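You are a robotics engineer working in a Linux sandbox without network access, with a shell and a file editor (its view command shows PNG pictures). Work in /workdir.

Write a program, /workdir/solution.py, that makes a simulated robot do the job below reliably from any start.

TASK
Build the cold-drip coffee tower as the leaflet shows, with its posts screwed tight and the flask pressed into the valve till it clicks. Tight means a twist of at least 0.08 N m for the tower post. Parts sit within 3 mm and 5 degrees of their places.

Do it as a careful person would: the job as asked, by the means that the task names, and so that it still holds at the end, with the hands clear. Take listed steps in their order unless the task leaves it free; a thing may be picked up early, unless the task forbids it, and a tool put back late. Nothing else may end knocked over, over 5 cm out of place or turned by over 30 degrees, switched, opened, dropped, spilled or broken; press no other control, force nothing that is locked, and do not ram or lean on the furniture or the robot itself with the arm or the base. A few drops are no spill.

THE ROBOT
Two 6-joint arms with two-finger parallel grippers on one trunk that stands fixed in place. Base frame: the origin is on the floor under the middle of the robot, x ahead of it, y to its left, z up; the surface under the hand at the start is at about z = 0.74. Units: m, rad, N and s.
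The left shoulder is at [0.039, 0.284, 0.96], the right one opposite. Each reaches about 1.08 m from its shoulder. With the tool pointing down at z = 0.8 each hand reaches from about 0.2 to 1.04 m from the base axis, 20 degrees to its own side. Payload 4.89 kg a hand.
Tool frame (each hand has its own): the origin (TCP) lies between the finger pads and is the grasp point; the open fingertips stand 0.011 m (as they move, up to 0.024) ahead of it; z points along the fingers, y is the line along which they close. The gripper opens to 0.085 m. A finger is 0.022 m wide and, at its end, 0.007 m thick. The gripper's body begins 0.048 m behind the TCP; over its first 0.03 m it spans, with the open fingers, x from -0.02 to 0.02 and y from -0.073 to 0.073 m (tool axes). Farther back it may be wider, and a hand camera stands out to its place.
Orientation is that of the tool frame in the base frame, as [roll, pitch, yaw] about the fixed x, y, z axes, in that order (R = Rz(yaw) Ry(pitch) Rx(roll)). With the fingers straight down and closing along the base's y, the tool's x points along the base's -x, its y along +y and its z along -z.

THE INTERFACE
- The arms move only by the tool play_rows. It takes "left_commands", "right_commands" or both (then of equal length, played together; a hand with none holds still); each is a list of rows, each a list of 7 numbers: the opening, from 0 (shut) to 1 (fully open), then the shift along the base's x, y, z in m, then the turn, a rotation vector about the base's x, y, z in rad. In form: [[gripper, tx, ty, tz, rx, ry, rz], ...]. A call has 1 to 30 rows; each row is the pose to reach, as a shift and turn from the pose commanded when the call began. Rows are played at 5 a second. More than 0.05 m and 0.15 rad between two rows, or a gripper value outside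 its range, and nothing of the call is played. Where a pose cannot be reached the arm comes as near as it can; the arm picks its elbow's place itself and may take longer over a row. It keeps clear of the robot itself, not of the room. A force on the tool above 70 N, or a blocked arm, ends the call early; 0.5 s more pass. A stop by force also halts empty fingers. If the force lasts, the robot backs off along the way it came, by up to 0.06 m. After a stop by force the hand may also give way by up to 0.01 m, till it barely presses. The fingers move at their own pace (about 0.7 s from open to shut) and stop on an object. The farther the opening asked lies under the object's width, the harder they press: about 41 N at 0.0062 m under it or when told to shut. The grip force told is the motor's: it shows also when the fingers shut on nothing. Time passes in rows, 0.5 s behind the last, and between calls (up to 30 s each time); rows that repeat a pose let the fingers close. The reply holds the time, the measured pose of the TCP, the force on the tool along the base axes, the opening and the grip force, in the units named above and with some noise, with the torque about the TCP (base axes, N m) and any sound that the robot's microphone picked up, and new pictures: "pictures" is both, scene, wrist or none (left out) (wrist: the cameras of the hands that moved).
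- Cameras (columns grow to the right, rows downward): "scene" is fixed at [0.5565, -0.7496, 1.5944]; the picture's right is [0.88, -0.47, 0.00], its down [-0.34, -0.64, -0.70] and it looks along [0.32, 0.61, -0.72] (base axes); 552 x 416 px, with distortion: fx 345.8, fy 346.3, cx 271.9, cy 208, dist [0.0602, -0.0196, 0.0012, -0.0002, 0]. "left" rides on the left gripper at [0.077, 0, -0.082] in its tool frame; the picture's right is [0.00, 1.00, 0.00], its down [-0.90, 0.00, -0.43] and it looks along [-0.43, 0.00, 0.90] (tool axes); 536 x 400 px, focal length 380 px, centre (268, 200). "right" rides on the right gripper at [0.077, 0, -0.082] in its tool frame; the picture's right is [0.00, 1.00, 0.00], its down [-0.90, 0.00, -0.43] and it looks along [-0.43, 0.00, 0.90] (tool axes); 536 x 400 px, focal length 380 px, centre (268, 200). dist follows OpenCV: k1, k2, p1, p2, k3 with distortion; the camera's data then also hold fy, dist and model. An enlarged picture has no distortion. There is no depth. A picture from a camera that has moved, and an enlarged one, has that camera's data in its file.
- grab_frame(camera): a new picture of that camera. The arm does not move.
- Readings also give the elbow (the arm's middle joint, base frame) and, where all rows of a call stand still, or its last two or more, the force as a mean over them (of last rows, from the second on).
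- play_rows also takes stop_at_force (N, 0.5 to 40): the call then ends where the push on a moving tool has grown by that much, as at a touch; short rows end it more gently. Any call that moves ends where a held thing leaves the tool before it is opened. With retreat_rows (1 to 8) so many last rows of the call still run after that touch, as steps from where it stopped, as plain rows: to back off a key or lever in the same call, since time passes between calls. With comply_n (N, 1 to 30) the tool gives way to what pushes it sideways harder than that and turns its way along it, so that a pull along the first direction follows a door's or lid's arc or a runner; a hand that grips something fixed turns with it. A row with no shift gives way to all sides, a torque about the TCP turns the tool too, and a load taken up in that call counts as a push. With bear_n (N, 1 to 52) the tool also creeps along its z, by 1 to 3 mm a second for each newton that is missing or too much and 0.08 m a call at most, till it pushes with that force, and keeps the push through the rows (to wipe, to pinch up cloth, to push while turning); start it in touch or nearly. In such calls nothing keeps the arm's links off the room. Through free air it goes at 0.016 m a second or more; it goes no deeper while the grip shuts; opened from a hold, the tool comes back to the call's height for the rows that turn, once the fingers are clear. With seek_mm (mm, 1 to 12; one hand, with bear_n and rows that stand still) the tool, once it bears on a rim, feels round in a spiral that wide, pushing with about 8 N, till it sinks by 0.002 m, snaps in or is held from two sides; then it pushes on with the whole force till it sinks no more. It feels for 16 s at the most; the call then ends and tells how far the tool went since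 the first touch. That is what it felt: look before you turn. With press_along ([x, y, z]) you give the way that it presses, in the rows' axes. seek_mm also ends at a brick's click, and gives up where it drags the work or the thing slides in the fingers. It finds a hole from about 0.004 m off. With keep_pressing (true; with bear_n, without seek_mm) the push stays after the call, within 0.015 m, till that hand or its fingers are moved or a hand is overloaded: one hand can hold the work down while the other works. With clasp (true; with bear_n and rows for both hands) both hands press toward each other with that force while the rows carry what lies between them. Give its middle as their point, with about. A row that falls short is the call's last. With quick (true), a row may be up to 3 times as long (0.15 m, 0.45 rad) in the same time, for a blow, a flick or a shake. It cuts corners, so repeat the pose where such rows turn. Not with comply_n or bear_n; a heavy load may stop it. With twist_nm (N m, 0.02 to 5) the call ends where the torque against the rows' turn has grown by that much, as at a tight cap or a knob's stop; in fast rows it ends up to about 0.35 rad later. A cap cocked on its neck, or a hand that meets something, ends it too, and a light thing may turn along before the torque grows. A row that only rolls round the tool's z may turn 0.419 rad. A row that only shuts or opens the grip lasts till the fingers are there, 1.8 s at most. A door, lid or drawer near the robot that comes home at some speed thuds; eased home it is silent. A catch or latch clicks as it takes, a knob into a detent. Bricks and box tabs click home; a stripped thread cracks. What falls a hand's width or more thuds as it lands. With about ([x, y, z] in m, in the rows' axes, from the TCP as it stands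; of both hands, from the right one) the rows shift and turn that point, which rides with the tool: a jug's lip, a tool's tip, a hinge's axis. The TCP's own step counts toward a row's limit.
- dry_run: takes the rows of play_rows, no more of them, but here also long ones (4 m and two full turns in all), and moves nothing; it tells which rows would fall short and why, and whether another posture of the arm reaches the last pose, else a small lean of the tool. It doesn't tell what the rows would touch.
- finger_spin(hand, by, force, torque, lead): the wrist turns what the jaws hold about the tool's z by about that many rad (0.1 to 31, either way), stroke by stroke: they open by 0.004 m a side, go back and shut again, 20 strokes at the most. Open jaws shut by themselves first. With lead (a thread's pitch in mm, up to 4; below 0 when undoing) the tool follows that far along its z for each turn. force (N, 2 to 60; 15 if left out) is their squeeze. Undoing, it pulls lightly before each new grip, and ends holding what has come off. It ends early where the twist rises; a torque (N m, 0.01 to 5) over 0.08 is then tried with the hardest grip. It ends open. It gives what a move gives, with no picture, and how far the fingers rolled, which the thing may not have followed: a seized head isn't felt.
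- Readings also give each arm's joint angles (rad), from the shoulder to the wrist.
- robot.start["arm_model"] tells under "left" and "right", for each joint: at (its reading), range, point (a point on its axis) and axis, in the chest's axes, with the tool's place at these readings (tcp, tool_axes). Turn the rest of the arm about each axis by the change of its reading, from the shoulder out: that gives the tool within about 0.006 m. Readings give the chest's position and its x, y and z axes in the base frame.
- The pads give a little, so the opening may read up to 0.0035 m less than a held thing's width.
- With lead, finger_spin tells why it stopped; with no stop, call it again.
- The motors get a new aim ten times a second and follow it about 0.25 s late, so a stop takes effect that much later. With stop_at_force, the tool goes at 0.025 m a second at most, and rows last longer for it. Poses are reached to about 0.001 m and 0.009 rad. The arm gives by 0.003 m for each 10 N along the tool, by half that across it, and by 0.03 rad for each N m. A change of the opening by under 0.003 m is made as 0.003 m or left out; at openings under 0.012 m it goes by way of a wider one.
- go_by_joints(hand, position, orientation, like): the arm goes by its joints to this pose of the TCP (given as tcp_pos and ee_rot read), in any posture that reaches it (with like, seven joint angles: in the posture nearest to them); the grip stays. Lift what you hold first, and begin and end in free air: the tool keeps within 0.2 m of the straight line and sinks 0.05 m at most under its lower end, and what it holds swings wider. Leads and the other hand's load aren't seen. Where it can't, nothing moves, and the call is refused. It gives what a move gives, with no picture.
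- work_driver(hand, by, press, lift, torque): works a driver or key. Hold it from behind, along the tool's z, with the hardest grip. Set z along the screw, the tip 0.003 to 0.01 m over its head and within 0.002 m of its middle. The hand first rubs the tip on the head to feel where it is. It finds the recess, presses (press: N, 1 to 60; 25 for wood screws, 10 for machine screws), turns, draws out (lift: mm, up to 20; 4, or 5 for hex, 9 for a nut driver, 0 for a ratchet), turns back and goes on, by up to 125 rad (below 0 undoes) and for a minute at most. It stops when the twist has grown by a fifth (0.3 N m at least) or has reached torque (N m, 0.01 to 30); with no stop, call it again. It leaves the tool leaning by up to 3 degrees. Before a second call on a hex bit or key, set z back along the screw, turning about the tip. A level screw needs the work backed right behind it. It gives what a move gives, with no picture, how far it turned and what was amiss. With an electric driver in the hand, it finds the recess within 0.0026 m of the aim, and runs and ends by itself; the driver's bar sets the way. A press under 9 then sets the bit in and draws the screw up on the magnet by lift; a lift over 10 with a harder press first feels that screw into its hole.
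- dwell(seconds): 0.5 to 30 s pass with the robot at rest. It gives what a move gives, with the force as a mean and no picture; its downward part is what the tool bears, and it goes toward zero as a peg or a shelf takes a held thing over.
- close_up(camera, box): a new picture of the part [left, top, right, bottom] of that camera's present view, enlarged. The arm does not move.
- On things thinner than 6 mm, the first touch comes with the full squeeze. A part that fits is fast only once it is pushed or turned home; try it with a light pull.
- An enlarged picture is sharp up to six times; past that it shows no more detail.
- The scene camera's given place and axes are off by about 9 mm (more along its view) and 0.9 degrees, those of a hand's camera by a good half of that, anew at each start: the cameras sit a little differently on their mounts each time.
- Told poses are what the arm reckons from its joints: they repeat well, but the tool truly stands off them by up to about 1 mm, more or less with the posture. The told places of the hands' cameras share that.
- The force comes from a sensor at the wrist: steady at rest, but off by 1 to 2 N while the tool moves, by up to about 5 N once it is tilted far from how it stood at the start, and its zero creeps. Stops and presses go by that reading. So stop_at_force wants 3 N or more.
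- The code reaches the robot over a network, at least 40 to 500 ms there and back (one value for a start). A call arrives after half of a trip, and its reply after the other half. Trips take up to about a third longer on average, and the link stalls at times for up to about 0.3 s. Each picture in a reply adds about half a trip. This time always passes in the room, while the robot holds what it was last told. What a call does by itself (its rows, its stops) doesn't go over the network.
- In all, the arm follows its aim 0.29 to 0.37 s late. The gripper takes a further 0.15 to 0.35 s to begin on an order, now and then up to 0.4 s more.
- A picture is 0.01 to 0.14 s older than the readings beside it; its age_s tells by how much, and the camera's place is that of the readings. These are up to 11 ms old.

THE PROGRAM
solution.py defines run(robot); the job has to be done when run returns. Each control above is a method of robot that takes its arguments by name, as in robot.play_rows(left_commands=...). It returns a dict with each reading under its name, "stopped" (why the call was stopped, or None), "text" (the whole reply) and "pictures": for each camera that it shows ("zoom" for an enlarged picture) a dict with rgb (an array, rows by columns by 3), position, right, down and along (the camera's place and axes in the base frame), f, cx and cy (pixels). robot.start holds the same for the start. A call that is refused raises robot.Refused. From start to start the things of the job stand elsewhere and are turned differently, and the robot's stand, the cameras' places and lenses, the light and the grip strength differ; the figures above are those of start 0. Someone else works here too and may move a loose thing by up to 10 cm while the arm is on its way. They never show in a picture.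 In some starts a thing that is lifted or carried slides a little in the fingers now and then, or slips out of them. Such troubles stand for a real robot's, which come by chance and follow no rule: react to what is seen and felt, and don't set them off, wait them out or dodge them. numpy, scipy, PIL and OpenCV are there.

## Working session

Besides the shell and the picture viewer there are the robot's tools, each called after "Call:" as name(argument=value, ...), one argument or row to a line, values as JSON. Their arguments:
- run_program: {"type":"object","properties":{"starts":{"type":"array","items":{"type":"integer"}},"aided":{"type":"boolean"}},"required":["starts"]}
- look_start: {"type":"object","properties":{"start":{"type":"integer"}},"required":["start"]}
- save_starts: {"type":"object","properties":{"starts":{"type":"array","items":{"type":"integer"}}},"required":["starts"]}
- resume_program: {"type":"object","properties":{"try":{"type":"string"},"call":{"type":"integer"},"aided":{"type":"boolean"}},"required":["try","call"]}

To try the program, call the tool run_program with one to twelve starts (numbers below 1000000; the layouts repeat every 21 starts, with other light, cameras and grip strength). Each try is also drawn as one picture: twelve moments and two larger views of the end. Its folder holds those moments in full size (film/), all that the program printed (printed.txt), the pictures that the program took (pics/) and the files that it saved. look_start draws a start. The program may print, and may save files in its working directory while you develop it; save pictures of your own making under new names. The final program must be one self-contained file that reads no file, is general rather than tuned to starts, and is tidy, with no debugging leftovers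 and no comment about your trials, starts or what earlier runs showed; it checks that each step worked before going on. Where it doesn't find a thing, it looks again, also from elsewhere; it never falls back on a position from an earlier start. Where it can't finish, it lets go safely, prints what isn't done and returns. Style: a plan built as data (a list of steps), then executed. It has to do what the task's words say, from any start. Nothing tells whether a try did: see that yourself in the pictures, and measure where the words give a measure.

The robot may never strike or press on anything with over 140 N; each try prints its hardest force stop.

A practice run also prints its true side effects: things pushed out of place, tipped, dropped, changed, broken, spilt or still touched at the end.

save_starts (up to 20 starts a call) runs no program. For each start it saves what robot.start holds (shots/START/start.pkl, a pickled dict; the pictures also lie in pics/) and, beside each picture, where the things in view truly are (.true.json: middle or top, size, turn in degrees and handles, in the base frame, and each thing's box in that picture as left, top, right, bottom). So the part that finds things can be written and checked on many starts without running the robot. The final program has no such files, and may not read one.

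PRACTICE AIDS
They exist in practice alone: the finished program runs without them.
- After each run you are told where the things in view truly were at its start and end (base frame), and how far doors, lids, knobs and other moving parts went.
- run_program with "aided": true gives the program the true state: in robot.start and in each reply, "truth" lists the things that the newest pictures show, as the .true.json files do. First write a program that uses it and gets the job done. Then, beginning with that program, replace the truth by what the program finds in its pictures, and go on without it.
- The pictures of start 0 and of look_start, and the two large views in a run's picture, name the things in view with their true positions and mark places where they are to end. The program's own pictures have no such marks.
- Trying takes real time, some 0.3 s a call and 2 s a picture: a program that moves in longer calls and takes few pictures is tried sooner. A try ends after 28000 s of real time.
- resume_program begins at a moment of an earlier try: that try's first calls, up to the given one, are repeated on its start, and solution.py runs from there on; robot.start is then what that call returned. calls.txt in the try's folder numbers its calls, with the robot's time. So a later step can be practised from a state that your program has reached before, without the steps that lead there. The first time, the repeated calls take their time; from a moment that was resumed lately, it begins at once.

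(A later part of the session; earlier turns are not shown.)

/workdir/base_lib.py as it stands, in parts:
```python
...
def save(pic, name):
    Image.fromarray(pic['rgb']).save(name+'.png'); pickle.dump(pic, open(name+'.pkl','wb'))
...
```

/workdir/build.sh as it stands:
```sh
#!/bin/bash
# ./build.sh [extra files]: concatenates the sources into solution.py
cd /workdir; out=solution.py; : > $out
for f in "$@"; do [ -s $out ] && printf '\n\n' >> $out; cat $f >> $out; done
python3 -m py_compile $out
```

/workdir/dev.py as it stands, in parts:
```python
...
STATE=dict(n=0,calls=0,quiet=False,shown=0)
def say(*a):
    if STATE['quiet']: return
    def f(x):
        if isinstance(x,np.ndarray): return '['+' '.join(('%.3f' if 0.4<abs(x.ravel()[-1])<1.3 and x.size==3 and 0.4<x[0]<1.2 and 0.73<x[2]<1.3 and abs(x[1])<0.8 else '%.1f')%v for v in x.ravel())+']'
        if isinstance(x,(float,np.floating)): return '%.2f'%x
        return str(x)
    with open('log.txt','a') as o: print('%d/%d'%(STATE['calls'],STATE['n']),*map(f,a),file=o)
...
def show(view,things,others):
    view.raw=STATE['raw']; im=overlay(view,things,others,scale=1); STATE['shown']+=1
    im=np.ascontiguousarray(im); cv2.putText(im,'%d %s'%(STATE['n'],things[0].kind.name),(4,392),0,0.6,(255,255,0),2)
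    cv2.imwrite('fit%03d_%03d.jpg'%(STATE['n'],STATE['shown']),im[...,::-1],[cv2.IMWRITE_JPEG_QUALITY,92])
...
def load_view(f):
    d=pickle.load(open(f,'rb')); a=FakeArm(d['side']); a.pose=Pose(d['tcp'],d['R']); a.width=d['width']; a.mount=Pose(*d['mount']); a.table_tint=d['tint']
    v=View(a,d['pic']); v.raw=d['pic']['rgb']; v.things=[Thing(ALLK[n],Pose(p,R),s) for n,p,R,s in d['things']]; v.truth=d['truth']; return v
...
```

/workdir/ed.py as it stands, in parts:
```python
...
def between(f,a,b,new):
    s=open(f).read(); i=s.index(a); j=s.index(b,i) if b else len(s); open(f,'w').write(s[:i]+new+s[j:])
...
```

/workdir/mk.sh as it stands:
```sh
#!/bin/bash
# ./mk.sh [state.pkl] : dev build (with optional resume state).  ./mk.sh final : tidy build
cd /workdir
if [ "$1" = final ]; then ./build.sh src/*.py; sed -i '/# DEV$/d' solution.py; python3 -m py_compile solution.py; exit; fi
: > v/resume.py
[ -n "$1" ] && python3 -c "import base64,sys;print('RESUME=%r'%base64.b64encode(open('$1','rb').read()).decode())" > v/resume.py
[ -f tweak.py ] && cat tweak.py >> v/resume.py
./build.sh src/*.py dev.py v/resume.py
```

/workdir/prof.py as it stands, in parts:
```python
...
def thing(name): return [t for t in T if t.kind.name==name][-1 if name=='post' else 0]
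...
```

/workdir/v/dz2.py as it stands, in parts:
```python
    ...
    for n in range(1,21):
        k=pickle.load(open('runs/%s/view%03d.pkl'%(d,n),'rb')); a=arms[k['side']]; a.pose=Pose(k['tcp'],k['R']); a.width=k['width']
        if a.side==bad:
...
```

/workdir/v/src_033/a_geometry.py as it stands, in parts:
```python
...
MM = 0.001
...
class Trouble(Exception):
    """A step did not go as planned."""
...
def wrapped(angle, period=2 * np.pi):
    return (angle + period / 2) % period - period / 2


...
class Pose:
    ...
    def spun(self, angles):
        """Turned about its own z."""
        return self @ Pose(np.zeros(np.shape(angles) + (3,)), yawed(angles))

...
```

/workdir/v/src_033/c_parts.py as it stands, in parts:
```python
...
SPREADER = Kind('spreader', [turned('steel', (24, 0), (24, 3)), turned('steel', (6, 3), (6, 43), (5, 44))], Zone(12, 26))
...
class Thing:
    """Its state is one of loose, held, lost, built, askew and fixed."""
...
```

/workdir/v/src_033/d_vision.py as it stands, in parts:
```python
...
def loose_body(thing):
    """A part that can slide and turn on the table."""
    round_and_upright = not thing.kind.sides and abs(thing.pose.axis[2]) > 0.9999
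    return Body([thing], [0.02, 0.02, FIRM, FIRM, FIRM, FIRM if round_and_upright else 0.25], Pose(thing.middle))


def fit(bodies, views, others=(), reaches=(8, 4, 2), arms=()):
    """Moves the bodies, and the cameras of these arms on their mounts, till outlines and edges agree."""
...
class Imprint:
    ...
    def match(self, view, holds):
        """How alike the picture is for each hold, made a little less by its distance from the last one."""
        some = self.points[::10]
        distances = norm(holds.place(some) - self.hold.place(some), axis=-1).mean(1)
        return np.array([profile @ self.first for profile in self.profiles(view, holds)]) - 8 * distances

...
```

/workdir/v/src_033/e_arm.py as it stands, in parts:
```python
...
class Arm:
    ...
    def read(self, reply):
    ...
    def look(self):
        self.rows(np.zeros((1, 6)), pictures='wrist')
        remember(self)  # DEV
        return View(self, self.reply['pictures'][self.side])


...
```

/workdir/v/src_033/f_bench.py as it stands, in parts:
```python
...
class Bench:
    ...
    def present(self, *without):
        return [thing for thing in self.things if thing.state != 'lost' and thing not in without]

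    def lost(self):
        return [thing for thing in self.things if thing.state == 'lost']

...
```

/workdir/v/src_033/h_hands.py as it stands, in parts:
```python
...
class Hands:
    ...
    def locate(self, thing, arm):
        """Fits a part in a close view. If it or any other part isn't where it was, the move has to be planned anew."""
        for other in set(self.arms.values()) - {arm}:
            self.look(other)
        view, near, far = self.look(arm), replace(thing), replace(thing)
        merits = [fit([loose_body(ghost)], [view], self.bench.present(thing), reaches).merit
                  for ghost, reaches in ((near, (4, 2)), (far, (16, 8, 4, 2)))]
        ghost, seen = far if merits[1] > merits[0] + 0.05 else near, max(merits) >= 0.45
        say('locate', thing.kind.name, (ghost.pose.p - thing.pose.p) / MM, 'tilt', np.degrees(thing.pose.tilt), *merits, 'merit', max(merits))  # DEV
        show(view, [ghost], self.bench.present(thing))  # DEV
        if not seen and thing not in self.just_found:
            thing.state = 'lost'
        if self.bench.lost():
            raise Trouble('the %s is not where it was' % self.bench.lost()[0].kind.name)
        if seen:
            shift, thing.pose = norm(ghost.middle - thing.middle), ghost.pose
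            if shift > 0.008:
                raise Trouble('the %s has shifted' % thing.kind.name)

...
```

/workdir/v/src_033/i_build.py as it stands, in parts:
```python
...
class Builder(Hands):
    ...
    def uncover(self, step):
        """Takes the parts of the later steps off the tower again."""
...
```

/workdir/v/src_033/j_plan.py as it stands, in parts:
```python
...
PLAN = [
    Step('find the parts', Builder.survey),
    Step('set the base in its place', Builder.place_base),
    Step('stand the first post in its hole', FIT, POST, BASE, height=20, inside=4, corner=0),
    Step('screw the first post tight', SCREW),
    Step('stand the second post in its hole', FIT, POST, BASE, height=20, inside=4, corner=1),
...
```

```bash
cd /workdir; export OMP_NUM_THREADS=1; d=runs/036_start70; rm -f v/a.png; python3 -c "
from PIL import Image
fs=['fit070_040.jpg','fit078_042.jpg','fit080_043.jpg','fit096_046.jpg']
ims=[Image.open('$d/'+f) for f in fs]
w,h=ims[0].size
print(w,h)
S=Image.new('RGB',(2*w,2*h))
for i,m in enumerate(ims): S.paste(m.resize((w,h)),((i%2)*w,(i//2)*h))
S.thumbnail((1600,1600)); S.save('v/a.png')"; cat src/c*
```

```text
536 400
# ---------------------------------------------------------------- the parts (measures in mm, z up from the lowest point)

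HOLE_CIRCLE = 74
THIRDS = np.arange(3) * 2 * np.pi / 3


@dataclass
class Solid:
    """A convex piece of a part. The drums are the cylinders that stand for it as an obstacle."""
    colour: str
    points: np.ndarray
    drums: list


def ring(radius, z, at=(0, 0), count=48):
    angles = np.arange(count) * 2 * np.pi / count
    radius *= 1 + np.pi ** 2 / 3 / count ** 2
    return np.c_[at[0] + radius * np.cos(angles), at[1] + radius * np.sin(angles), np.full(count, z)] * MM


def turned(colour, *profile):
    """A solid of revolution from pairs of radius and height."""
    radii, heights = np.array(profile, float).T * MM
    levels = np.linspace(heights[0], heights[-1], 2 + int(np.ptp(radii) / 0.006))
    drums = [[0, 0, (low + high) / 2, *UP, np.interp(np.linspace(low, high), heights, radii).max(), (high - low) / 2]
             for low, high in zip(levels, levels[1:])]
    return Solid(colour, np.vstack([ring(*pair) for pair in profile]), drums)


def rod(radius, low, high):
    return [(radius, z) for z in np.linspace(low, high, 8)]


def bulb(radius):
    return [(radius * np.sin(angle), 64.3 - radius * np.cos(angle)) for angle in np.linspace(0.28, 2.2, 12)]


def vessel(outer, inner, top):
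    """Glass, which shows its colour only within its inner wall, and a neck in a sleeve."""
    return [turned(None, *outer), replace(turned('glass', *inner), drums=[]),
            turned('tan', (24.5, top - 18.8), (24.5, top - 4)), turned(None, (24, top - 4), (24, top))]


def moved(solids, by):
    return [Solid(solid.colour, solid.points + by, [drum + np.r_[by, np.zeros(5)] for drum in solid.drums])
            for solid in solids]


def hole(radius, z, at=(0, 0)):
    return Solid('hole', ring(radius, z, at, 24), [])


def box(length, width, height):
    corners = [(x, y, z) for x in (-length / 2, length / 2) for y in (-width / 2, width / 2) for z in (0, height)]
    drums = [[x * MM, y * MM, height / 2 * MM, *UP, 0.023, height / 2 * MM]
             for x in np.linspace(18 - length / 2, length / 2 - 18, round(length / 35)) for y in (-17, 17)]
    return Solid('pine', np.array(corners) * MM, drums)


def easel(half_length=215, height=300, lean=0.45):
    """A sheet that leans back along x from its lower edge."""
    face = [(lean * z - 4, y, z) for y in np.linspace(-half_length, half_length, 12) for z in np.linspace(0, height, 8)]
    drums = [[(50 + lean * z) * MM, 0, z * MM, 0, 1, 0, 0.045, (half_length + 10) * MM] for z in range(10, height, 45)]
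    return Solid('white', np.array(face + [(170, y, 0) for y in (-half_length, half_length)]) * MM, drums)


def holder(hub_radius, half_width=13.8, height=15):
    points = np.vstack([ring(half_width, z, (x, 0), 32) for x in (20, 47, HOLE_CIRCLE) for z in (0, height)])
    return [turned('wood', (hub_radius, 0), (hub_radius, height))] + [
        Solid('wood', points @ yawed(angle).T,
              [[*(level(angle) * out + UP * height / 2) * MM, *UP, 0.0145, height / 2 * MM] for out in (40, 57, 74)])
        for angle in THIRDS]


def spread_out(points, spacing):
    """As few of the points as leave no gap wider than the spacing."""
    chosen, gaps = [], np.ones(len(points))
    while gaps.max() > spacing:
        chosen.append(points[gaps.argmax()])
        gaps = np.minimum(gaps, norm(points - chosen[-1], axis=1))
    return np.array(chosen)


@dataclass
class Zone:
    """Where the jaws can take a part: its width there, the fingertips' lowest height and the way out from its axis."""
    width: float
    floor: float
    out: float = 0


class Kind:
    """A kind of part. It is round, or looks the same from a number of sides."""

    def __init__(self, name, solids, *zones, sides=0, leans=()):
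        self.name, self.solids, self.zones, self.sides, self.leans = name, solids, zones, sides, leans
        self.points = np.vstack([solid.points for solid in solids])
        self.drums = np.array([drum for solid in solids for drum in solid.drums])
        self.height, self.radius = self.points[:, 2].max(), norm(self.points[:, :2], axis=1).max()
        self.skin = spread_out(self.points, min(0.02, self.height / 2 + self.radius / 8))
        self.middle = np.array([0, 0, self.height / 2])
        colours = [solid.colour for solid in solids if solid.colour not in (None, 'step')]
        self.probes = {colour: self.inner_points(colour) for colour in colours}

    def inner_points(self, colour):
        inner = []
        for points in [solid.points for solid in self.solids if solid.colour == colour]:
            shrunk = (points - points.mean(0)) * np.clip(1 - 0.01 / (np.ptp(points, axis=0) + 1e-6), 0.2, 1)
            inner += [points.mean(0) + shrunk, points.mean(0) + shrunk / 2]
        extent = np.sort(np.ptp(np.vstack(inner), axis=0))
        return spread_out(np.vstack(inner), min(extent[2] / 6, extent[1] + 0.001))

    def resting(self, tilt):
        """Its pose on the table, leaning by that much."""
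        return Pose((TABLE - (self.points @ pitched(tilt)[2]).min()) * UP, pitched(tilt))

    @cached_property
    def stances(self):
        """The poses in which it may come to rest."""
        if self.sides or self.leans:
            return [self.resting(tilt) for tilt in self.leans or [0]]
        profile = np.c_[norm(self.points[:, :2], axis=1), self.points[:, 2]]
        hull = cv2.convexHull(np.vstack([profile, profile * [-1, 1]]).round(4).astype(np.float32))[:, 0]
        sides = np.roll(hull, -1, 0) - hull
        return [self.resting(np.arctan2(abs(up), out)) for out, up in sides if up >= 0 and np.hypot(out, up) > 0.014]


BASE = Kind('base', [turned('wood', (96, 0), (96, 22.5), (95.5, 23.5), (94.5, 24))]
            + [hole(4.5, 24, HOLE_CIRCLE * level(angle)) for angle in THIRDS], sides=3)
POST = Kind('post', [turned(None, (4, 0), (4, 7.5)), turned('black', *rod(9, 7.5, 134.5)),
                     turned('black', *rod(6.5, 134.5, 269), (5.5, 270)), turned('black', (4, 270), (4, 295.5), (2.7, 297)),
                     Solid('step', ring(9, 134.5), []), Solid('step', ring(6.5, 269), [])],
            Zone(13, 240), Zone(18, 105), Zone(18, 70), Zone(13, 150), leans=[np.pi / 2])
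CARAFE = Kind('carafe', vessel([(37, 0), (37, 38), (24, 80.5)], [(34, 4), (34, 38), (21, 80.5)], 100), Zone(49, 82))
FUNNEL = Kind('funnel', [turned('white', (20.3, 0), (20.3, 7)), turned('white', (27, 7), (27, 21), (26, 22))], Zone(54, 4))
LARGE_HOLDER = Kind('large holder', holder(36.7), Zone(27.6, 2, 48), sides=3)
SMALL_HOLDER = Kind('small holder', holder(28.6), Zone(27.6, 2, 42), sides=3)
CUP = Kind('cup', [turned(None, (20, 0), (20, 18)), turned('grounds', (24.8, 21), (24.8, 74)),
                   turned('glass', (28, 18), (28, 98))], Zone(56, 74))
SPREADER = Kind('spreader', [turned('steel', (24, 0), (24, 3)), turned('steel', (6, 3), (6, 43), (5, 44))], Zone(12, 26))
FINIAL = Kind('finial', [turned('brass', (9, 0), (9, 18.5), (8.5, 20.7), (7.2, 22.3), (4.5, 23.2))], Zone(18, 4))
VALVE = Kind('valve', [turned('brass', (11.5, 0), (11.5, 24)), turned('brass', (19, 24), (19, 51.2), (18.2, 52))],
             Zone(38, 28))
FLASK = Kind('flask', [turned('red', (10.7, 0), (11.8, 1.5), (11.8, 21)),
                       *vessel(bulb(42.5) + [(24, 104.5)], bulb(39.1) + [(21, 104)], 125)],
             Zone(49, 105), leans=np.radians([65, 83, 101]).tolist())
DRIPPER = Kind('flask on its valve', VALVE.solids + moved(FLASK.solids[1:], 31 * MM * UP), Zone(49, 136))
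LID = Kind('lid', [turned('wood', (20.3, 0), (20.3, 8)), turned('wood', (26, 8), (26, 17.3), (25.1, 19.2), (23, 20))],
           Zone(52, 3))
RACK = Kind('rack', [box(170, 70, 40)], sides=2)
RACK_PLACES = np.array([(x, 0, 6) for x in (-55, 0, 55)]) * MM
FULL_RACK = Kind('rack of posts', sum((moved(POST.solids, place) for place in RACK_PLACES), RACK.solids), sides=2)
BLOCK = Kind('block', [box(70, 70, 24), hole(12.5, 24)], sides=4)
LEAFLET = Kind('leaflet', [easel()])


@dataclass(eq=False)
class Thing:
    """Its state is one of loose, held, lost, built, askew and fixed."""
    kind: Kind
    pose: Pose
    state: str = 'loose'
    clicked: bool = False

    @property
    def middle(self):
        return self.pose.place(self.kind.middle)

    def drums(self):
        drums = self.kind.drums
        return np.c_[self.pose.place(drums[:, :3]), drums[:, 3:6] @ self.pose.R.T, drums[:, 6:]]

    def settled(self, stances):
        """Its pose in the stance that it is nearest to, and how far its skin would move to get there."""
        options, skin = [], self.kind.skin
        for stance in stances:
            R = swing(self.pose.axis, yawed(bearing(-self.pose.axis)) @ stance.axis) @ self.pose.R
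            pose = Pose(np.r_[self.middle[:2], stance.place(self.kind.middle)[2]] - R @ self.kind.middle, R)
            options.append((pose, norm(pose.place(skin) - self.pose.place(skin), axis=1).max()))
        return min(options, key=lambda option: option[1])
```

View /workdir/v/a.png

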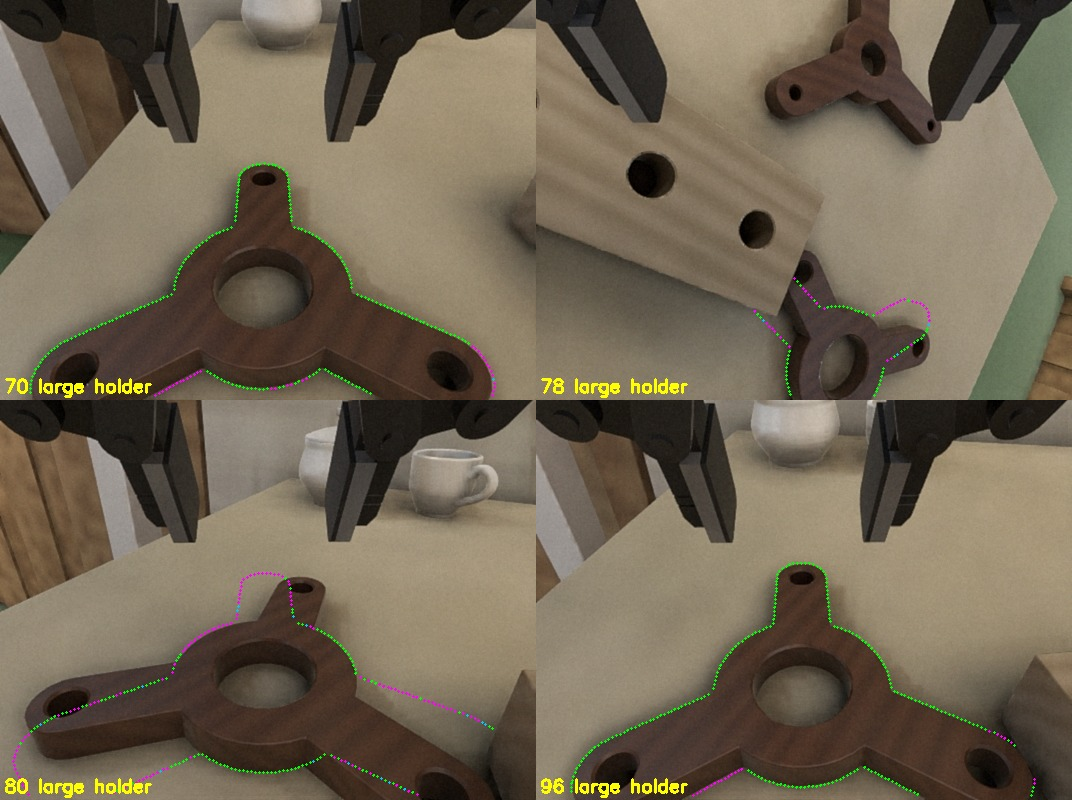

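```bash
cd /workdir; d=runs/036_start67; grep -n "step 22" $d/log.txt | head -2; awk '/step 22/{f=1} f' $d/log.txt | head -70
```

```text
257:411/114 == step 22 check the funnel a last time t 1235.20 cpu 106 MB 289
288:461/128 == step 22 check the funnel a last time t 1358.50 cpu 112 MB 289
411/114 == step 22 check the funnel a last time t 1235.20 cpu 106 MB 289
415/116 inspect 0.70 28 0.68 28 moved 1.24
415/116 take lid left tilt 25.00 over
420/118 locate lid [-0.3 0.2 -0.0] tilt 0.00 0.92 0.92 merit 0.92
423/118   width 51.80 force [-0.9 -0.4 5.5]
424/119     true-est *lid [ 0.5 -0.4  0.5] t0
424/119   stands 0.92 [0.3 -0.2 0.2] 0.92 0.36 0.34 0.58 0.16
428/120     true-est *lid [ 0.7 -0.5  1.4] t0
428/120   hold 0.88
431/120 set down lid [0.730 0.190 0.740] 0.00 [0.2 0.1 -0.7]
433/120 take flask on its valve right tilt 25.00 over
439/122 locate flask on its valve [-0.7 -0.9 0.0] tilt 0.00 0.44 0.43 merit 0.44
439/122 TROUBLE the flask on its valve is not where it was 
439/122 == step 18 put the valve in the small holder t 1307.30 cpu 109 MB 289
441/123   tower [-0.1 -0.5] -0.02 support 0.62 355
441/123   tower [-0.1 -0.7] -0.06 support 0.63 355
441/123 confirm flask on its valve [0.7 -1.5 0.0] merit 0.66 0.61 174
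441/123 == step 21 put the lid on the flask t 1310.80 cpu 110 MB 289
441/123 take lid left tilt 25.00 over
447/125 locate lid [0.5 -0.0 -0.0] tilt 0.00 1.00 1.00 merit 1.00
450/125   width 51.80 force [-1.2 0.0 2.8]
451/126     true-est *lid [-0.1  0.3 -0. ] t0
451/126   stands 0.88 [-0.1 -0.3 -0.0] 0.88 0.31 0.45 0.26 0.13
454/127     true-est *lid [0.2 0.5 0.3] t0
454/127   hold 0.85
454/127   tower [-0.0 -0.3] 0.04 support 0.57 127
454/127   tower [-0.3 -0.5] 0.15 support 0.58 127
454/127   bearer [-0.3 -1.1] merit 0.48 32
457/127   lower False [-0.1 -0.0 12.2] push [0.2 -0.5 0.8]
458/127   lower False [-0.4 -0.1 1.5] push [0.2 -0.1 0.8]
461/128 confirm lid [-0.2 0.0 -0.0] merit 0.92 0.92 24
461/128 == step 22 check the funnel a last time t 1358.50 cpu 112 MB 289
465/130 inspect 0.52 28 0.59 35 moved 2.15
465/130 == step 23 move the hands clear t 1368.20 cpu 112 MB 289
```

```bash
cd /workdir; for s in 48 60; do d=runs/036_start$s; echo "#### $s"; grep -B7 -A6 "TROUBLE" $d/log.txt | cut -c1-170; done
```

```text
#### 48
74/27 base now [1.3 -0.3 0.0]
74/27 == step 2 stand the first post in its hole t 232.70 cpu 52 MB 281
74/27 take post left tilt 35.00 over
77/29 locate post [0.3 -0.3 -0.0] tilt 0.00 0.86 0.88 merit 0.88
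80/29   width 12.90 force [-2.1 -0.8 1.4]
81/30     true-est *post [-0.2 -0.4 -0.5] t0
81/30   stands 0.77 [-0.1 -0.2 -0.0] 0.77 0.45 0.36 0.56 0.36
83/30 TROUBLE the post slipped out of the fingers 
83/30 == step 2 stand the first post in its hole t 262.40 cpu 54 MB 281
93/35 found again post [0.741 0.130 0.765] tilt 83.39 moved 0.63
93/35     true-est [0.0 -0.4 0.3] true tilt 84
93/35 take post left tilt 45.00 under
96/37 locate post [-0.4 -0.2 -0.0] tilt 83.39 0.97 0.97 merit 0.97
99/37   width 18.20 force [-2.1 -0.6 1.1]
--
226/65 take large holder left tilt 25.00 under
230/67 locate large holder [0.1 -1.4 -0.0] tilt 0.00 0.91 0.91 merit 0.91
233/67   width 28.10 force [-1.4 -0.3 -0.2]
234/68     true-est *large [0.8 1.2 0. ] t0
234/68   stands 0.69 [0.3 -0.0 -0.1] 0.69 0.71 0.19 0.42 0.33
237/69     true-est *large [ 1.1  0.3 -2.5] t5
237/69   hold 0.73 SLID 8.22 tilt 4.82
237/69 TROUBLE the large holder has slid too far in the fingers 
239/70     true-est *large [0.7 1.3 0.5] t0
239/70   hold 0.86
242/70 set down large holder [0.667 0.300 0.740] 0.00 [0.4 0.2 -0.2]
244/70 == step 10 slide the large holder down the posts t 875.60 cpu 94 MB 281
244/70 take large holder left tilt 35.00 under
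247/72 locate large holder [0.4 -0.1 -0.0] tilt 0.00 0.72 0.68 merit 0.72
--
324/94 take finial right tilt 0.00 under
327/95     true-est funne [ 0.1 -1.8 -0.5] t0
328/96     true-est funne [ 0.1 -1.8 -0.5] t0
328/96 locate finial [0.0 0.5 0.0] tilt 0.00 0.98 0.95 merit 0.98
331/96   width 17.50 force [-0.3 0.3 -0.4]
332/97     true-est funne [ 0.1 -1.8 -0.5] t0 *finia [-0.2 -0.3 -0. ] t0
332/97   stands 0.93 [-0.2 -0.1 -0.0] 0.93 0.44 0.36 0.39 0.33
334/97 TROUBLE the finial slipped out of the fingers 
334/97 == step 15 cap the first post t 1085.70 cpu 107 MB 281
336/98     true-est funne [ 0.1 -1.8 -0.5] t0
338/99     true-est funne [ 0.1 -1.8 -0.5] t0
340/100     true-est funne [ 0.1 -1.8 -0.5] t0
342/101     true-est funne [ 0.1 -1.8 -0.5] t0
344/102     true-est funne [ 0.1 -1.8 -0.5] t0
--
377/111 take finial left tilt 25.00 over
382/112     true-est funne [ 0.5 -1.7 -0.5] t0
383/113     true-est funne [ 0.5 -1.7 -0.5] t0
383/113 locate finial [0.0 -0.3 -0.0] tilt 0.00 1.00 1.00 merit 1.00
386/113   width 17.50 force [0.3 -0.1 -1.6]
387/114     true-est funne [ 0.5 -1.7 -0.5] t0 *finia [ 0.3  0.2 -0. ] t0
387/114   stands 0.71 [-0.5 0.0 -0.2] 0.71 0.43 0.45 0.37 0.42
389/114 TROUBLE the finial slipped out of the fingers 
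389/114 == step 16 cap the second post t 1224.10 cpu 131 MB 281
391/115     true-est funne [ 0.5 -1.7 -0.5] t0
393/116     true-est funne [ 0.5 -1.7 -0.5] t0
395/117     true-est funne [ 0.5 -1.7 -0.5] t0
397/118     true-est funne [ 0.5 -1.7 -0.5] t0
399/119     true-est funne [ 0.5 -1.7 -0.5] t0
--
460/136 take flask right tilt 25.00 over
462/137     true-est sprea [ 2.2  0.3 -0.5] t0
463/138     true-est sprea [ 2.2  0.3 -0.5] t0
463/138 locate flask [-0.0 -0.4 -0.0] tilt 65.00 0.62 0.61 merit 0.62
466/138   width 47.90 force [-1.1 -1.5 -2.2]
467/139     true-est *flask [ 1.4  0.6 -1.8] t66 sprea [ 2.2  0.3 -0.5] t0
467/139   stands 0.51 [3.4 -0.4 -2.9] 0.51 0.52 0.43 0.53 0.29
469/139 TROUBLE the flask sat askew in the fingers 
469/139 == step 20 press the flask into the valve till it clicks t 1412.30 cpu 148 MB 281
471/140     true-est sprea [ 2.2  0.3 -0.5] t0
473/141     true-est sprea [ 2.2  0.3 -0.5] t0
475/142     true-est sprea [ 2.2  0.3 -0.5] t0
477/143     true-est sprea [ 2.2  0.3 -0.5] t0
479/144     true-est sprea [ 2.2  0.3 -0.5] t0
#### 60
87/29   tower [-0.5 0.2] -0.35 support 0.84 253
87/29 == step 4 stand the second post in its hole t 352.90 cpu 54 MB 285
87/29 take post left tilt 35.00 over
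90/31 locate post [0.0 -0.4 -0.0] tilt 0.00 0.92 0.91 merit 0.92
93/31   width 12.80 force [1.6 -1.0 1.9]
94/32     true-est *post [-0.2  0.8 -0.5] t0
94/32   stands 0.61 [6.6 -0.9 4.6] 0.00 0.56 0.00 0.61 0.32
96/32 TROUBLE the post sat askew in the fingers 
96/32 == step 4 stand the second post in its hole t 373.10 cpu 56 MB 285
108/37 found again post [0.957 0.276 0.894] tilt 0.00 moved 0.22
108/37     true-est [-0.5 0.0 -0.5] true tilt 0
108/37 take post left tilt 45.00 over
111/39 locate post [-0.2 0.1 -0.0] tilt 0.00 0.94 0.94 merit 0.94
114/39   width 12.80 force [2.0 -1.4 2.0]
```

```bash
cd /workdir; export OMP_NUM_THREADS=1; d=runs/036_start67; ls $d | grep -E "fit12[0-4]"; rm -f v/a.png; python3 -c "
from PIL import Image
import glob
fs=sorted(glob.glob('$d/fit12[23]*.jpg'))
ims=[Image.open(f) for f in fs]
w,h=ims[0].size
S=Image.new('RGB',(2*w,2*h))
for i,m in enumerate(ims[:4]): S.paste(m.resize((w,h)),((i%2)*w,(i//2)*h))
S.thumbnail((1600,1600)); S.save('v/a.png')"; sed -n '405,445p' $d/calls.txt | cut -c1-150
```

```text
fit120_105.jpg
fit122_106.jpg
fit123_107.jpg
fit123_108.jpg
405 1223.5 s play_rows
406 1224.8 s play_rows
407 1228.4 s play_rows
408 1230.3 s play_rows
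409 1231.9 s play_rows
410 1234.2 s play_rows
411 1235.2 s play_rows
412 1239.4 s play_rows
413 1240.3 s play_rows
414 1243.7 s play_rows
415 1244.7 s play_rows
416 1251.1 s play_rows
417 1256.0 s play_rows
418 1258.2 s play_rows
419 1259.1 s play_rows
420 1260.1 s play_rows
421 1261.4 s play_rows
422 1265.5 s play_rows
423 1268.0 s play_rows
424 1269.0 s play_rows
425 1273.3 s play_rows
426 1274.4 s play_rows
427 1279.8 s play_rows
428 1280.7 s play_rows
429 1281.9 s play_rows
430 1283.9 s play_rows
431 1286.1 s play_rows
432 1287.7 s play_rows
433 1290.0 s play_rows
434 1296.0 s play_rows
435 1298.4 s play_rows
436 1303.1 s play_rows
437 1305.3 s play_rows
438 1306.2 s play_rows
439 1307.3 s play_rows
440 1309.8 s play_rows
441 1310.8 s play_rows
442 1317.6 s play_rows
443 1318.8 s play_rows
444 1323.8 s play_rows
445 1326.1 s play_rows
```

View /workdir/v/a.png

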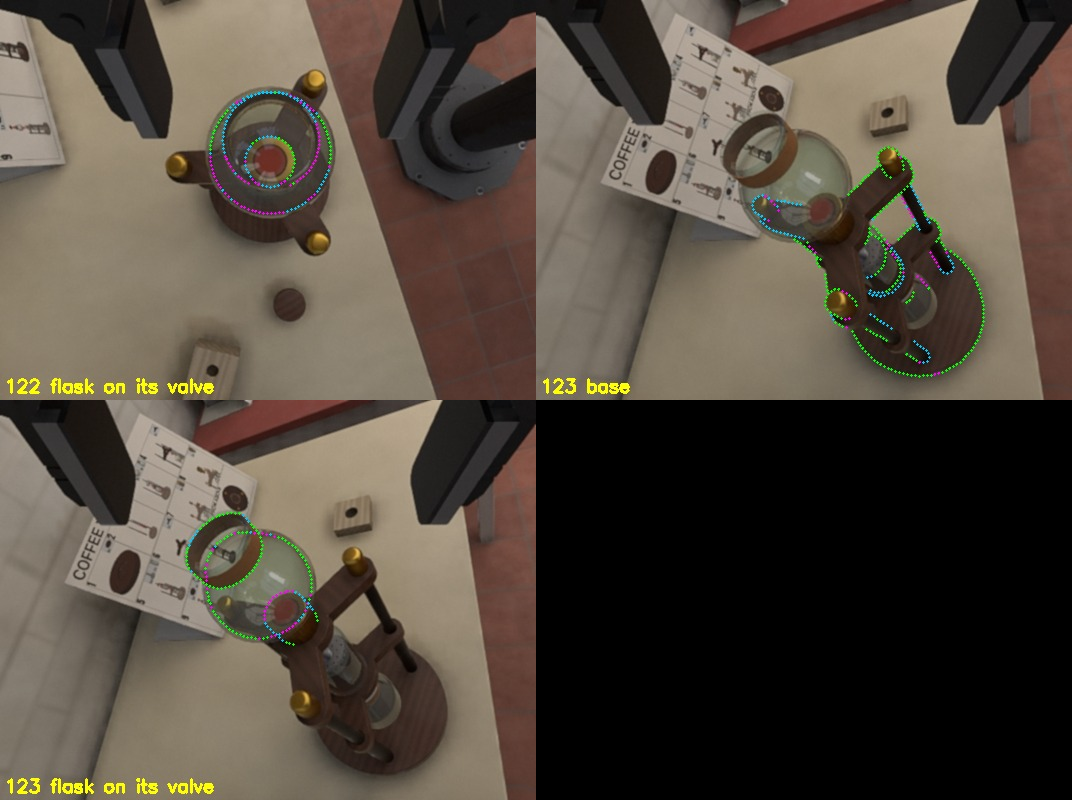

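```bash
cd /workdir; cat dev.py | head -120; ls runs/036_start67/state*
```

```text
# ---- development helpers (not part of the final program)
import pickle, time
class View0:
    def __init__(s, arm, pic): s.pic=pic
def keep(name, arm, pic=None, **more):
    pic = pic or arm.reply['pictures'][arm.side]
    pickle.dump(dict(pic=pic, side=arm.side, tcp=arm.pose.p, R=arm.pose.R, width=arm.width, truth=arm.reply.get('truth'), **more), open(name+'.pkl','wb'))
    cv2.imwrite(name+'.png', pic['rgb'][..., ::-1])
KINDS = {'weighted tower base':BASE,'tower post':POST,'glass carafe':CARAFE,'china funnel':FUNNEL,'large cup holder':LARGE_HOLDER,'small cup holder':SMALL_HOLDER,'grounds cup':CUP,'drip spreader':SPREADER,'brass finial':FINIAL,'drip valve':VALVE,'water flask':FLASK,'flask lid':LID}
def true_things(truth):
    out=[]
    for t in truth:
        k=KINDS.get(t['name'])
        if not k: continue
        c=np.array(t['centre'],float); yaw=np.radians(t['yaw']); R=yawed(yaw+np.pi/2)
        if t['tilt']>2 and k is FLASK and t.get('handles'):
            a=np.array(t['handles'][0])-c; R=swing(UP,a/norm(a))
        p=c-R@UP*k.height/2
        if k in (LARGE_HOLDER,SMALL_HOLDER): p=p-R@[0.0185,0,0]
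        if t['tilt']==0 and abs(p[2]-TABLE)<0.001: p[2]=TABLE
        out.append(Thing(k,Pose(p,R)))
    return out
class FakeArm:
    def __init__(s, side): s.side=side; s.mount=CAMERA; s.table_tint=None; s.dazzled=False
def load_views(pattern, arms=None):
    import glob
    arms = arms or {s:FakeArm(s) for s in SIDES}; out=[]
    for f in sorted(glob.glob(pattern)):
        d=pickle.load(open(f,'rb')); a=arms[d['side']]; a.pose=Pose(d['tcp'],d['R']); a.width=d['width']
        v=View(a,d['pic']); v.raw=d['pic']['rgb']; v.name=f.split('/')[-1][:-4]; v.data=d; out.append(v)
    return out
def overlay(view, things, others=(), scale=2, reach=2, crop=None):
    im=cv2.resize(view.raw,None,fx=scale,fy=scale,interpolation=cv2.INTER_CUBIC); allp=[]
    for t in things:
        for P,N,c in view.outline(t,view.hulls({*things,*others})):
            if not len(P): continue
            uv=view.project(t.pose.place(P)); q,g,h=view.edges(uv,N,c,reach); allp.append(uv)
            for a,b,k,m in zip(uv,q,g,h):
                ok=k*m>0.35 and norm(a-b)<1.5
                cv2.circle(im,tuple((((a+.5)*scale-.5)*8).round().astype(int)),8,(0,255,0) if ok else (0,200,255) if k>0.5 and norm(a-b)<1 else (255,0,255),-1,shift=3)
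    if crop and allp:
        c=(np.vstack(allp).min(0)+np.vstack(allp).max(0))/2*scale
        im=cv2.getRectSubPix(im,(crop,crop),tuple(map(float,c.round())))
    return im[::-1,::-1]
def sheet(ims, cols, name='v/a.png'):
    h=max(i.shape[0] for i in ims); w=max(i.shape[1] for i in ims); M=np.zeros(((len(ims)+cols-1)//cols*h,cols*w,3),np.uint8)
    for k,i in enumerate(ims): M[k//cols*h:k//cols*h+i.shape[0],k%cols*w:k%cols*w+i.shape[1]]=i
    cv2.imwrite(name,M[...,::-1])
LOG=[]
STATE=dict(n=0,calls=0,quiet=False,shown=0)
def say(*a):
    if STATE['quiet']: return
    def f(x):
        if isinstance(x,np.ndarray): return '['+' '.join(('%.3f' if 0.4<abs(x.ravel()[-1])<1.3 and x.size==3 and 0.4<x[0]<1.2 and 0.73<x[2]<1.3 and abs(x[1])<0.8 else '%.1f')%v for v in x.ravel())+']'
        if isinstance(x,(float,np.floating)): return '%.2f'%x
        return str(x)
    with open('log.txt','a') as o: print('%d/%d'%(STATE['calls'],STATE['n']),*map(f,a),file=o)
def note(*a):
    with open('trace.txt','a') as o: print('     ',*[x.round(1) if isinstance(x,np.ndarray) else x for x in a],file=o)
def trace(arm,control,k):
    r=arm.reply; rows=k.get(arm.side+'_commands',[[0]*7]); extra={a:b for a,b in r.items() if not a.startswith(('left','right','chest')) and a not in ('text','pictures','time_s','truth') and b is not None}
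    with open('trace.txt','a') as o: print(STATE['calls'],'t%.0f'%r['time_s'],arm.side[0],control[:6],len(rows),(np.array(rows[-1][1:4])/MM).round(1),'p',(arm.pose.p/MM).round(1),'F',arm.force,'T',r[arm.side+'_ft_torque'],'w%.1f'%(arm.width/MM),str(extra)[:150] if extra else '',file=o)
def errors(arm):
    out=[]; T=true_things(arm.reply.get('truth') or [])
    for t in STATE['builder'].bench.things:
        c=[u for u in T if u.kind is t.kind]
        if c and t.state in ('held','built'):
            u=min(c,key=lambda u:norm(u.middle-t.middle)); e=(u.middle-t.middle)/MM
            if t.state=='held' or norm(e)>1.8: out.append('%s%s %s t%.0f'%('*'*(t.state=='held'),t.kind.name[:5],e.round(1),[x['tilt'] for x in arm.reply['truth'] if KINDS.get(x['name']) is t.kind and norm(np.array(x['centre'])-u.middle)<0.03][0]))
    if out: say('    true-est',*out)
def remember(arm):
    STATE['n']+=1; pic=arm.reply['pictures'][arm.side]
    pickle.dump(dict(pic=pic,side=arm.side,tcp=arm.pose.p,R=arm.pose.R,width=arm.width,mount=(arm.mount.p,arm.mount.R),tint=arm.table_tint,
        truth=arm.reply.get('truth'),things=[(t.kind.name,t.pose.p,t.pose.R,t.state) for t in STATE['builder'].bench.things]),open('view%03d.pkl'%STATE['n'],'wb'))
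    STATE['raw']=pic['rgb']; errors(arm)
def show(view,things,others):
    view.raw=STATE['raw']; im=overlay(view,things,others,scale=1); STATE['shown']+=1
    im=np.ascontiguousarray(im); cv2.putText(im,'%d %s'%(STATE['n'],things[0].kind.name),(4,392),0,0.6,(255,255,0),2)
    cv2.imwrite('fit%03d_%03d.jpg'%(STATE['n'],STATE['shown']),im[...,::-1],[cv2.IMWRITE_JPEG_QUALITY,92])
def audit(b):
    say('mounts',*[(CAMERA.inverse()@a.mount).p/MM for a in b.arms.values()],[(t.kind.name,t.middle.round(3)[:2].tolist()) for t in b.bench.things if t.kind in (FLASK,BLOCK)])
ALLK={k.name:k for k in (BASE,POST,CARAFE,FUNNEL,LARGE_HOLDER,SMALL_HOLDER,CUP,SPREADER,FINIAL,VALVE,FLASK,LID,RACK,BLOCK,LEAFLET,DRIPPER)}
def checkpoint(b,step):
    k=b.plan.index(step); say('== step',k,step.words,'t',max(a.reply['time_s'] for a in b.arms.values()),'cpu',round(time.process_time()),'MB',__import__('resource').getrusage(0).ru_maxrss//1024)
    T=b.bench.things
    pickle.dump(dict(things=[(t.kind.name,t.pose.p,t.pose.R,t.state) for t in T],edge=b.bench.edge,calls=STATE['calls'],n=STATE['n'],
        arms={s:(a.mount.p,a.mount.R,a.table_tint,a.opening) for s,a in b.arms.items()},done={b.plan.index(s):(T.index(t) if t in T else None) for s,t in b.done.items()}),open('state%02d_%d.pkl'%(k,STATE['calls']),'wb'))
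def load_state(b,f):
    d=pickle.load(open(f,'rb')) if isinstance(f,str) else f; T=[Thing(ALLK[n],Pose(p,R),s) for n,p,R,s in d['things']]
    b.bench.things,b.bench.edge=T,d['edge']
    if len(d.get('leaflet',())):
        l=d['leaflet'][0]; back=np.cross(UP,l[3:6]); T.append(Thing(LEAFLET,Pose(l[:3]-0.01*UP-0.0545*back,yawed(bearing(back))),'fixed'))
    for s,(p,R,tint,o) in d['arms'].items(): a=b.arms[s]; a.mount,a.table_tint,a.opening=Pose(p,R),tint,o
    if b.bench.all(DRIPPER): T.append(Thing(FLASK,T[0].pose)); b.done={}; b.join(T[-1],b.bench.all(DRIPPER)[0],next(s for s in b.plan if s.part is FLASK))
    b.done={b.plan[k]:(None if i is None else T[i]) for k,i in d['done'].items()}; STATE['calls'],STATE['n']=d['calls'],d['n']
RESUME=None
def restore(b):
    STATE['builder']=b
    class Counting:
        def __init__(s,r): s.r=r; s.Refused=r.Refused
        def __getattr__(s,name):
            def f(**k):
                STATE['calls']+=1; return getattr(s.r,name)(**k)
            return f
    for a in b.arms.values(): a.robot=Counting(a.robot)
    if RESUME:
        import base64; load_state(b,pickle.loads(base64.b64decode(RESUME)))
def load_view(f):
    d=pickle.load(open(f,'rb')); a=FakeArm(d['side']); a.pose=Pose(d['tcp'],d['R']); a.width=d['width']; a.mount=Pose(*d['mount']); a.table_tint=d['tint']
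    v=View(a,d['pic']); v.raw=d['pic']['rgb']; v.things=[Thing(ALLK[n],Pose(p,R),s) for n,p,R,s in d['things']]; v.truth=d['truth']; return v
def wire(v,pose,profiles,box,scale=4):
    x0,y0,x1,y1=box; im=cv2.resize(v.raw[y0:y1,x0:x1],None,fx=scale,fy=scale,interpolation=cv2.INTER_CUBIC).astype(float)
    im=np.clip((im-im.mean())*1.8+130,0,255).astype(np.uint8)
    for prof,col in profiles:
        uv=v.project(pose.place(np.vstack([ring(*p) for p in prof]))); h=cv2.convexHull(uv.astype(np.float32))[:,0]
        for a,b in zip(h,np.roll(h,-1,0)):
            for s in np.arange(0,1,5/max(norm(b-a),5)):
                q=a+(b-a)*s; cv2.circle(im,tuple((((q-[x0,y0]+.5)*scale-.5)*8).round().astype(int)),8,col,-1,shift=3)
    return im[::-1,::-1]
def builder_of(f):
runs/036_start67/state00_0.pkl
runs/036_start67/state01_47.pkl
runs/036_start67/state02_80.pkl
runs/036_start67/state03_102.pkl
runs/036_start67/state04_109.pkl
runs/036_start67/state05_131.pkl
runs/036_start67/state06_139.pkl
runs/036_start67/state07_163.pkl
runs/036_start67/state08_169.pkl
runs/036_start67/state09_191.pkl
runs/036_start67/state10_213.pkl
runs/036_start67/state11_232.pkl
runs/036_start67/state12_250.pkl
runs/036_start67/state13_267.pkl
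runs/036_start67/state14_271.pkl
runs/036_start67/state15_292.pkl
runs/036_start67/state16_316.pkl
runs/036_start67/state17_334.pkl
runs/036_start67/state18_351.pkl
runs/036_start67/state18_439.pkl
runs/036_start67/state19_368.pkl
runs/036_start67/state20_372.pkl
runs/036_start67/state21_393.pkl
runs/036_start67/state21_441.pkl
runs/036_start67/state22_411.pkl
runs/036_start67/state22_461.pkl
runs/036_start67/state23_465.pkl
```

```bash
cd /workdir; export OMP_NUM_THREADS=1; cat > v/e1.py <<'EOF'
exec(open('ed.py').read())
between(H, "        view, near, far = self.look(arm), replace(thing), replace(thing)", "        if self.bench.lost():\n            raise Trouble('the %s is not where it was'",
'''        view, others = self.look(arm), self.bench.present(thing)
        starts = [(0, (4, 2))] + [(spin, (16, 8, 4, 2)) for spin in ((0, 0.3, -0.3) if thing.kind.sides else (0,))]
        bodies = [fit([loose_body(Thing(thing.kind, thing.pose.spun(spin)))], [view], others, reaches)
                  for spin, reaches in starts]
        (ghost,) = max(bodies, key=lambda body: body.merit + 0.05 * (body is bodies[0])).things
        seen = max(body.merit for body in bodies) >= 0.45
        say('locate', thing.kind.name, (ghost.pose.p - thing.pose.p) / MM, 'tilt', np.degrees(thing.pose.tilt), 'spin', np.degrees(wrapped(ghost.pose.yaw - thing.pose.yaw)), 'merits', *[body.merit for body in bodies])  # DEV
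        show(view, [ghost], others)  # DEV
        if not seen and thing.state == 'loose' and thing not in self.just_found:
            thing.state = 'lost'
''')
EOF
cat ed.py; python3 v/e1.py; grep -n -A22 "def locate" src/h*
```

```text
def sub(f,a,b,n=1):
    s=open(f).read(); assert s.count(a)>=1,(f,a); open(f,'w').write(s.replace(a,b) if n==0 else s.replace(a,b,n))
def between(f,a,b,new):
    s=open(f).read(); i=s.index(a); j=s.index(b,i) if b else len(s); open(f,'w').write(s[:i]+new+s[j:])
import glob
A,B,C,D,E,F,G,H,I,J=sorted(glob.glob('/workdir/src/*.py'))[:10]
156:    def locate(self, thing, arm):
157-        """Fits a part in a close view. If it or any other part isn't where it was, the move has to be planned anew."""
158-        for other in set(self.arms.values()) - {arm}:
159-            self.look(other)
160-        view, others = self.look(arm), self.bench.present(thing)
161-        starts = [(0, (4, 2))] + [(spin, (16, 8, 4, 2)) for spin in ((0, 0.3, -0.3) if thing.kind.sides else (0,))]
162-        bodies = [fit([loose_body(Thing(thing.kind, thing.pose.spun(spin)))], [view], others, reaches)
163-                  for spin, reaches in starts]
164-        (ghost,) = max(bodies, key=lambda body: body.merit + 0.05 * (body is bodies[0])).things
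165-        seen = max(body.merit for body in bodies) >= 0.45
166-        say('locate', thing.kind.name, (ghost.pose.p - thing.pose.p) / MM, 'tilt', np.degrees(thing.pose.tilt), 'spin', np.degrees(wrapped(ghost.pose.yaw - thing.pose.yaw)), 'merits', *[body.merit for body in bodies])  # DEV
167-        show(view, [ghost], others)  # DEV
168-        if not seen and thing.state == 'loose' and thing not in self.just_found:
169-            thing.state = 'lost'
170-        if self.bench.lost():
171-            raise Trouble('the %s is not where it was' % self.bench.lost()[0].kind.name)
172-        if seen:
173-            shift, thing.pose = norm(ghost.middle - thing.middle), ghost.pose
174-            if shift > 0.008:
175-                raise Trouble('the %s has shifted' % thing.kind.name)
176-
177-    def check_hold(self, arm, view):
178-        """Takes up any slide or swing of the load since it was last seen, and tells whether it moved far.
```

```bash
cd /workdir; export OMP_NUM_THREADS=1; cat > tweak.py <<'EOF'
_inspect = Builder.inspect
STATE['force'] = 1
def forced(self, step):
    _inspect(self, step)
    if 'last' in step.words and STATE.pop('force', 0):
        self.uncover(next(s for s in self.plan if s.part is SPREADER))
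        raise Trouble('forced')
for s in PLAN:
    if s.action is _inspect: s.action = forced
EOF
./mk.sh; cat lib.py | head -20; cat > v/loc.py <<'EOF'
import sys,re,glob
exec(open('lib.py').read())
for d in sorted(glob.glob('runs/036_*')):
    for line in open(d+'/log.txt'):
        m=re.match(r'\d+/(\d+) locate (base|large holder|small holder)',line)
        if not m: continue
        v=load_view('%s/view%03d.pkl'%(d,int(m.group(1))))
        thing=[t for t in v.things if t.kind.name==m.group(2)][0]
        others=[t for t in v.things if t is not thing and t.state!='lost']
        starts = [(0, (4, 2))] + [(spin, (16, 8, 4, 2)) for spin in (0, 0.3, -0.3)]
        bodies = [fit([loose_body(Thing(thing.kind, thing.pose.spun(spin)))], [v], others, reaches) for spin, reaches in starts]
        best=max(bodies, key=lambda body: body.merit + 0.05 * (body is bodies[0]))
        print(d[-2:],m.group(1),m.group(2),'best',[b is best for b in bodies].index(True),['%.2f/%.0f'%(b.merit,np.degrees(wrapped(b.things[0].pose.yaw-thing.pose.yaw))) for b in bodies])
EOF
python3 v/loc.py
```

```text
import glob
for f in sorted(glob.glob('/workdir/src/*.py')): exec(compile(open(f).read(),f,'exec'))
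exec(open('/workdir/dev.py').read())
np.set_printoptions(suppress=True,linewidth=160,precision=3)
import json,os
def pic_view(f,arms,width=0.085):
    j=json.load(open(f[:-4]+'.json')); side=f[:-4].split('_')[-1]; a=arms[side]
    cam=Pose(np.array(j['position']),Rotation.from_matrix(np.array([j['right'],j['down'],j['along']]).T).as_matrix())
    a.pose=cam@CAMERA.inverse(); a.width=width; j['rgb']=cv2.imread(f)[...,::-1].copy()
    v=View(a,j); v.raw=j['rgb']; v.name=f.split('/')[-1][:-4]; return v
def pic_files(d): return [f for f in sorted(glob.glob(d+'/pics/*.png')) if not f.split('/')[-1].startswith('000')]
44 36 base best 0 ['0.95/0', '0.95/0', '0.78/17', '0.71/-18']
44 69 large holder best 0 ['1.00/-0', '1.00/-0', '0.38/16', '0.35/-16']
44 86 small holder best 0 ['0.91/-0', '0.91/-0', '0.31/13', '0.34/-14']
48 26 base best 0 ['0.96/0', '0.96/0', '0.80/16', '0.74/-17']
48 67 large holder best 0 ['0.91/0', '0.91/0', '0.37/17', '0.33/-18']
48 72 large holder best 0 ['0.72/-0', '0.67/-0', '0.35/16', '0.32/-16']
48 90 small holder best 0 ['0.93/0', '0.93/0', '0.28/13', '0.36/-15']
50 30 base best 0 ['0.95/0', '0.95/0', '0.73/18', '0.76/-19']
50 63 large holder best 0 ['0.98/-0', '0.98/-0', '0.31/16', '0.29/-17']
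50 95 small holder best 0 ['0.91/-0', '0.92/-0', '0.31/14', '0.31/-14']
59 22 base best 0 ['0.94/0', '0.94/0', '0.78/17', '0.77/-18']
59 70 large holder best 0 ['0.92/-0', '0.92/-0', '0.34/16', '0.33/-16']
59 95 small holder best 0 ['0.93/0', '0.93/0', '0.35/14', '0.34/-14']
60 22 base best 0 ['0.97/0', '0.97/0', '0.79/15', '0.77/-19']
60 63 large holder best 0 ['0.88/-0', '0.88/-0', '0.42/17', '0.44/-16']
60 80 small holder best 0 ['0.93/-0', '0.93/-0', '0.35/13', '0.33/-14']
61 33 base best 0 ['0.91/-2', '0.96/-2', '0.81/16', '0.71/-21']
61 66 large holder best 0 ['0.92/-0', '0.92/-0', '0.29/16', '0.31/-16']
61 83 small holder best 0 ['0.90/0', '0.91/0', '0.31/13', '0.33/-14']
62 34 base best 0 ['0.97/0', '0.97/0', '0.75/17', '0.80/-20']
62 37 base best 0 ['0.97/0', '0.98/0', '0.76/17', '0.77/-19']
62 75 large holder best 0 ['0.98/0', '0.98/0', '0.28/16', '0.29/-16']
62 92 small holder best 0 ['1.00/0', '1.00/0', '0.25/14', '0.27/-14']
67 26 base best 0 ['0.94/0', '0.94/0', '0.79/15', '0.74/-18']
67 29 base best 0 ['0.96/0', '0.96/0', '0.80/18', '0.82/-18']
67 62 large holder best 0 ['0.89/-0', '0.90/-0', '0.32/16', '0.34/-16']
67 79 small holder best 0 ['0.87/-0', '0.87/-0', '0.29/14', '0.31/-14']
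70 28 large holder best 0 ['0.57/0', '0.58/0', '0.27/17', '0.30/-16']
70 32 base best 0 ['0.75/0', '0.75/0', '0.53/17', '0.58/-17']
70 70 large holder best 0 ['0.42/0', '0.42/0', '0.29/16', '0.25/-17']
70 80 large holder best 3 ['0.24/-0', '0.30/-1', '0.24/17', '0.44/-16']
70 96 large holder best 0 ['0.42/0', '0.42/0', '0.28/17', '0.25/-16']
70 113 small holder best 0 ['0.69/0', '0.69/0', '0.21/10', '0.24/-12']
74 26 base best 0 ['0.97/-0', '0.97/-0', '0.79/18', '0.74/-19']
74 93 large holder best 0 ['0.98/0', '0.98/0', '0.29/15', '0.29/-16']
74 110 small holder best 0 ['0.94/0', '0.94/0', '0.30/14', '0.29/-13']
```

```bash
cd /workdir; export OMP_NUM_THREADS=1; ./mk.sh runs/036_start67/state22_411.pkl; tail -c 400 solution.py
```

```text
UsHSwFLCEsHSwlLCksKSwVLC0sISwxLC0sNTksOSwZLD0sPSxBLDUsRSw5LEksMSxNOSxROSxVLCXV1Lg=='
_inspect = Builder.inspect
STATE['force'] = 1
def forced(self, step):
    _inspect(self, step)
    if 'last' in step.words and STATE.pop('force', 0):
        self.uncover(next(s for s in self.plan if s.part is SPREADER))
        raise Trouble('forced')
for s in PLAN:
    if s.action is _inspect: s.action = forced
```

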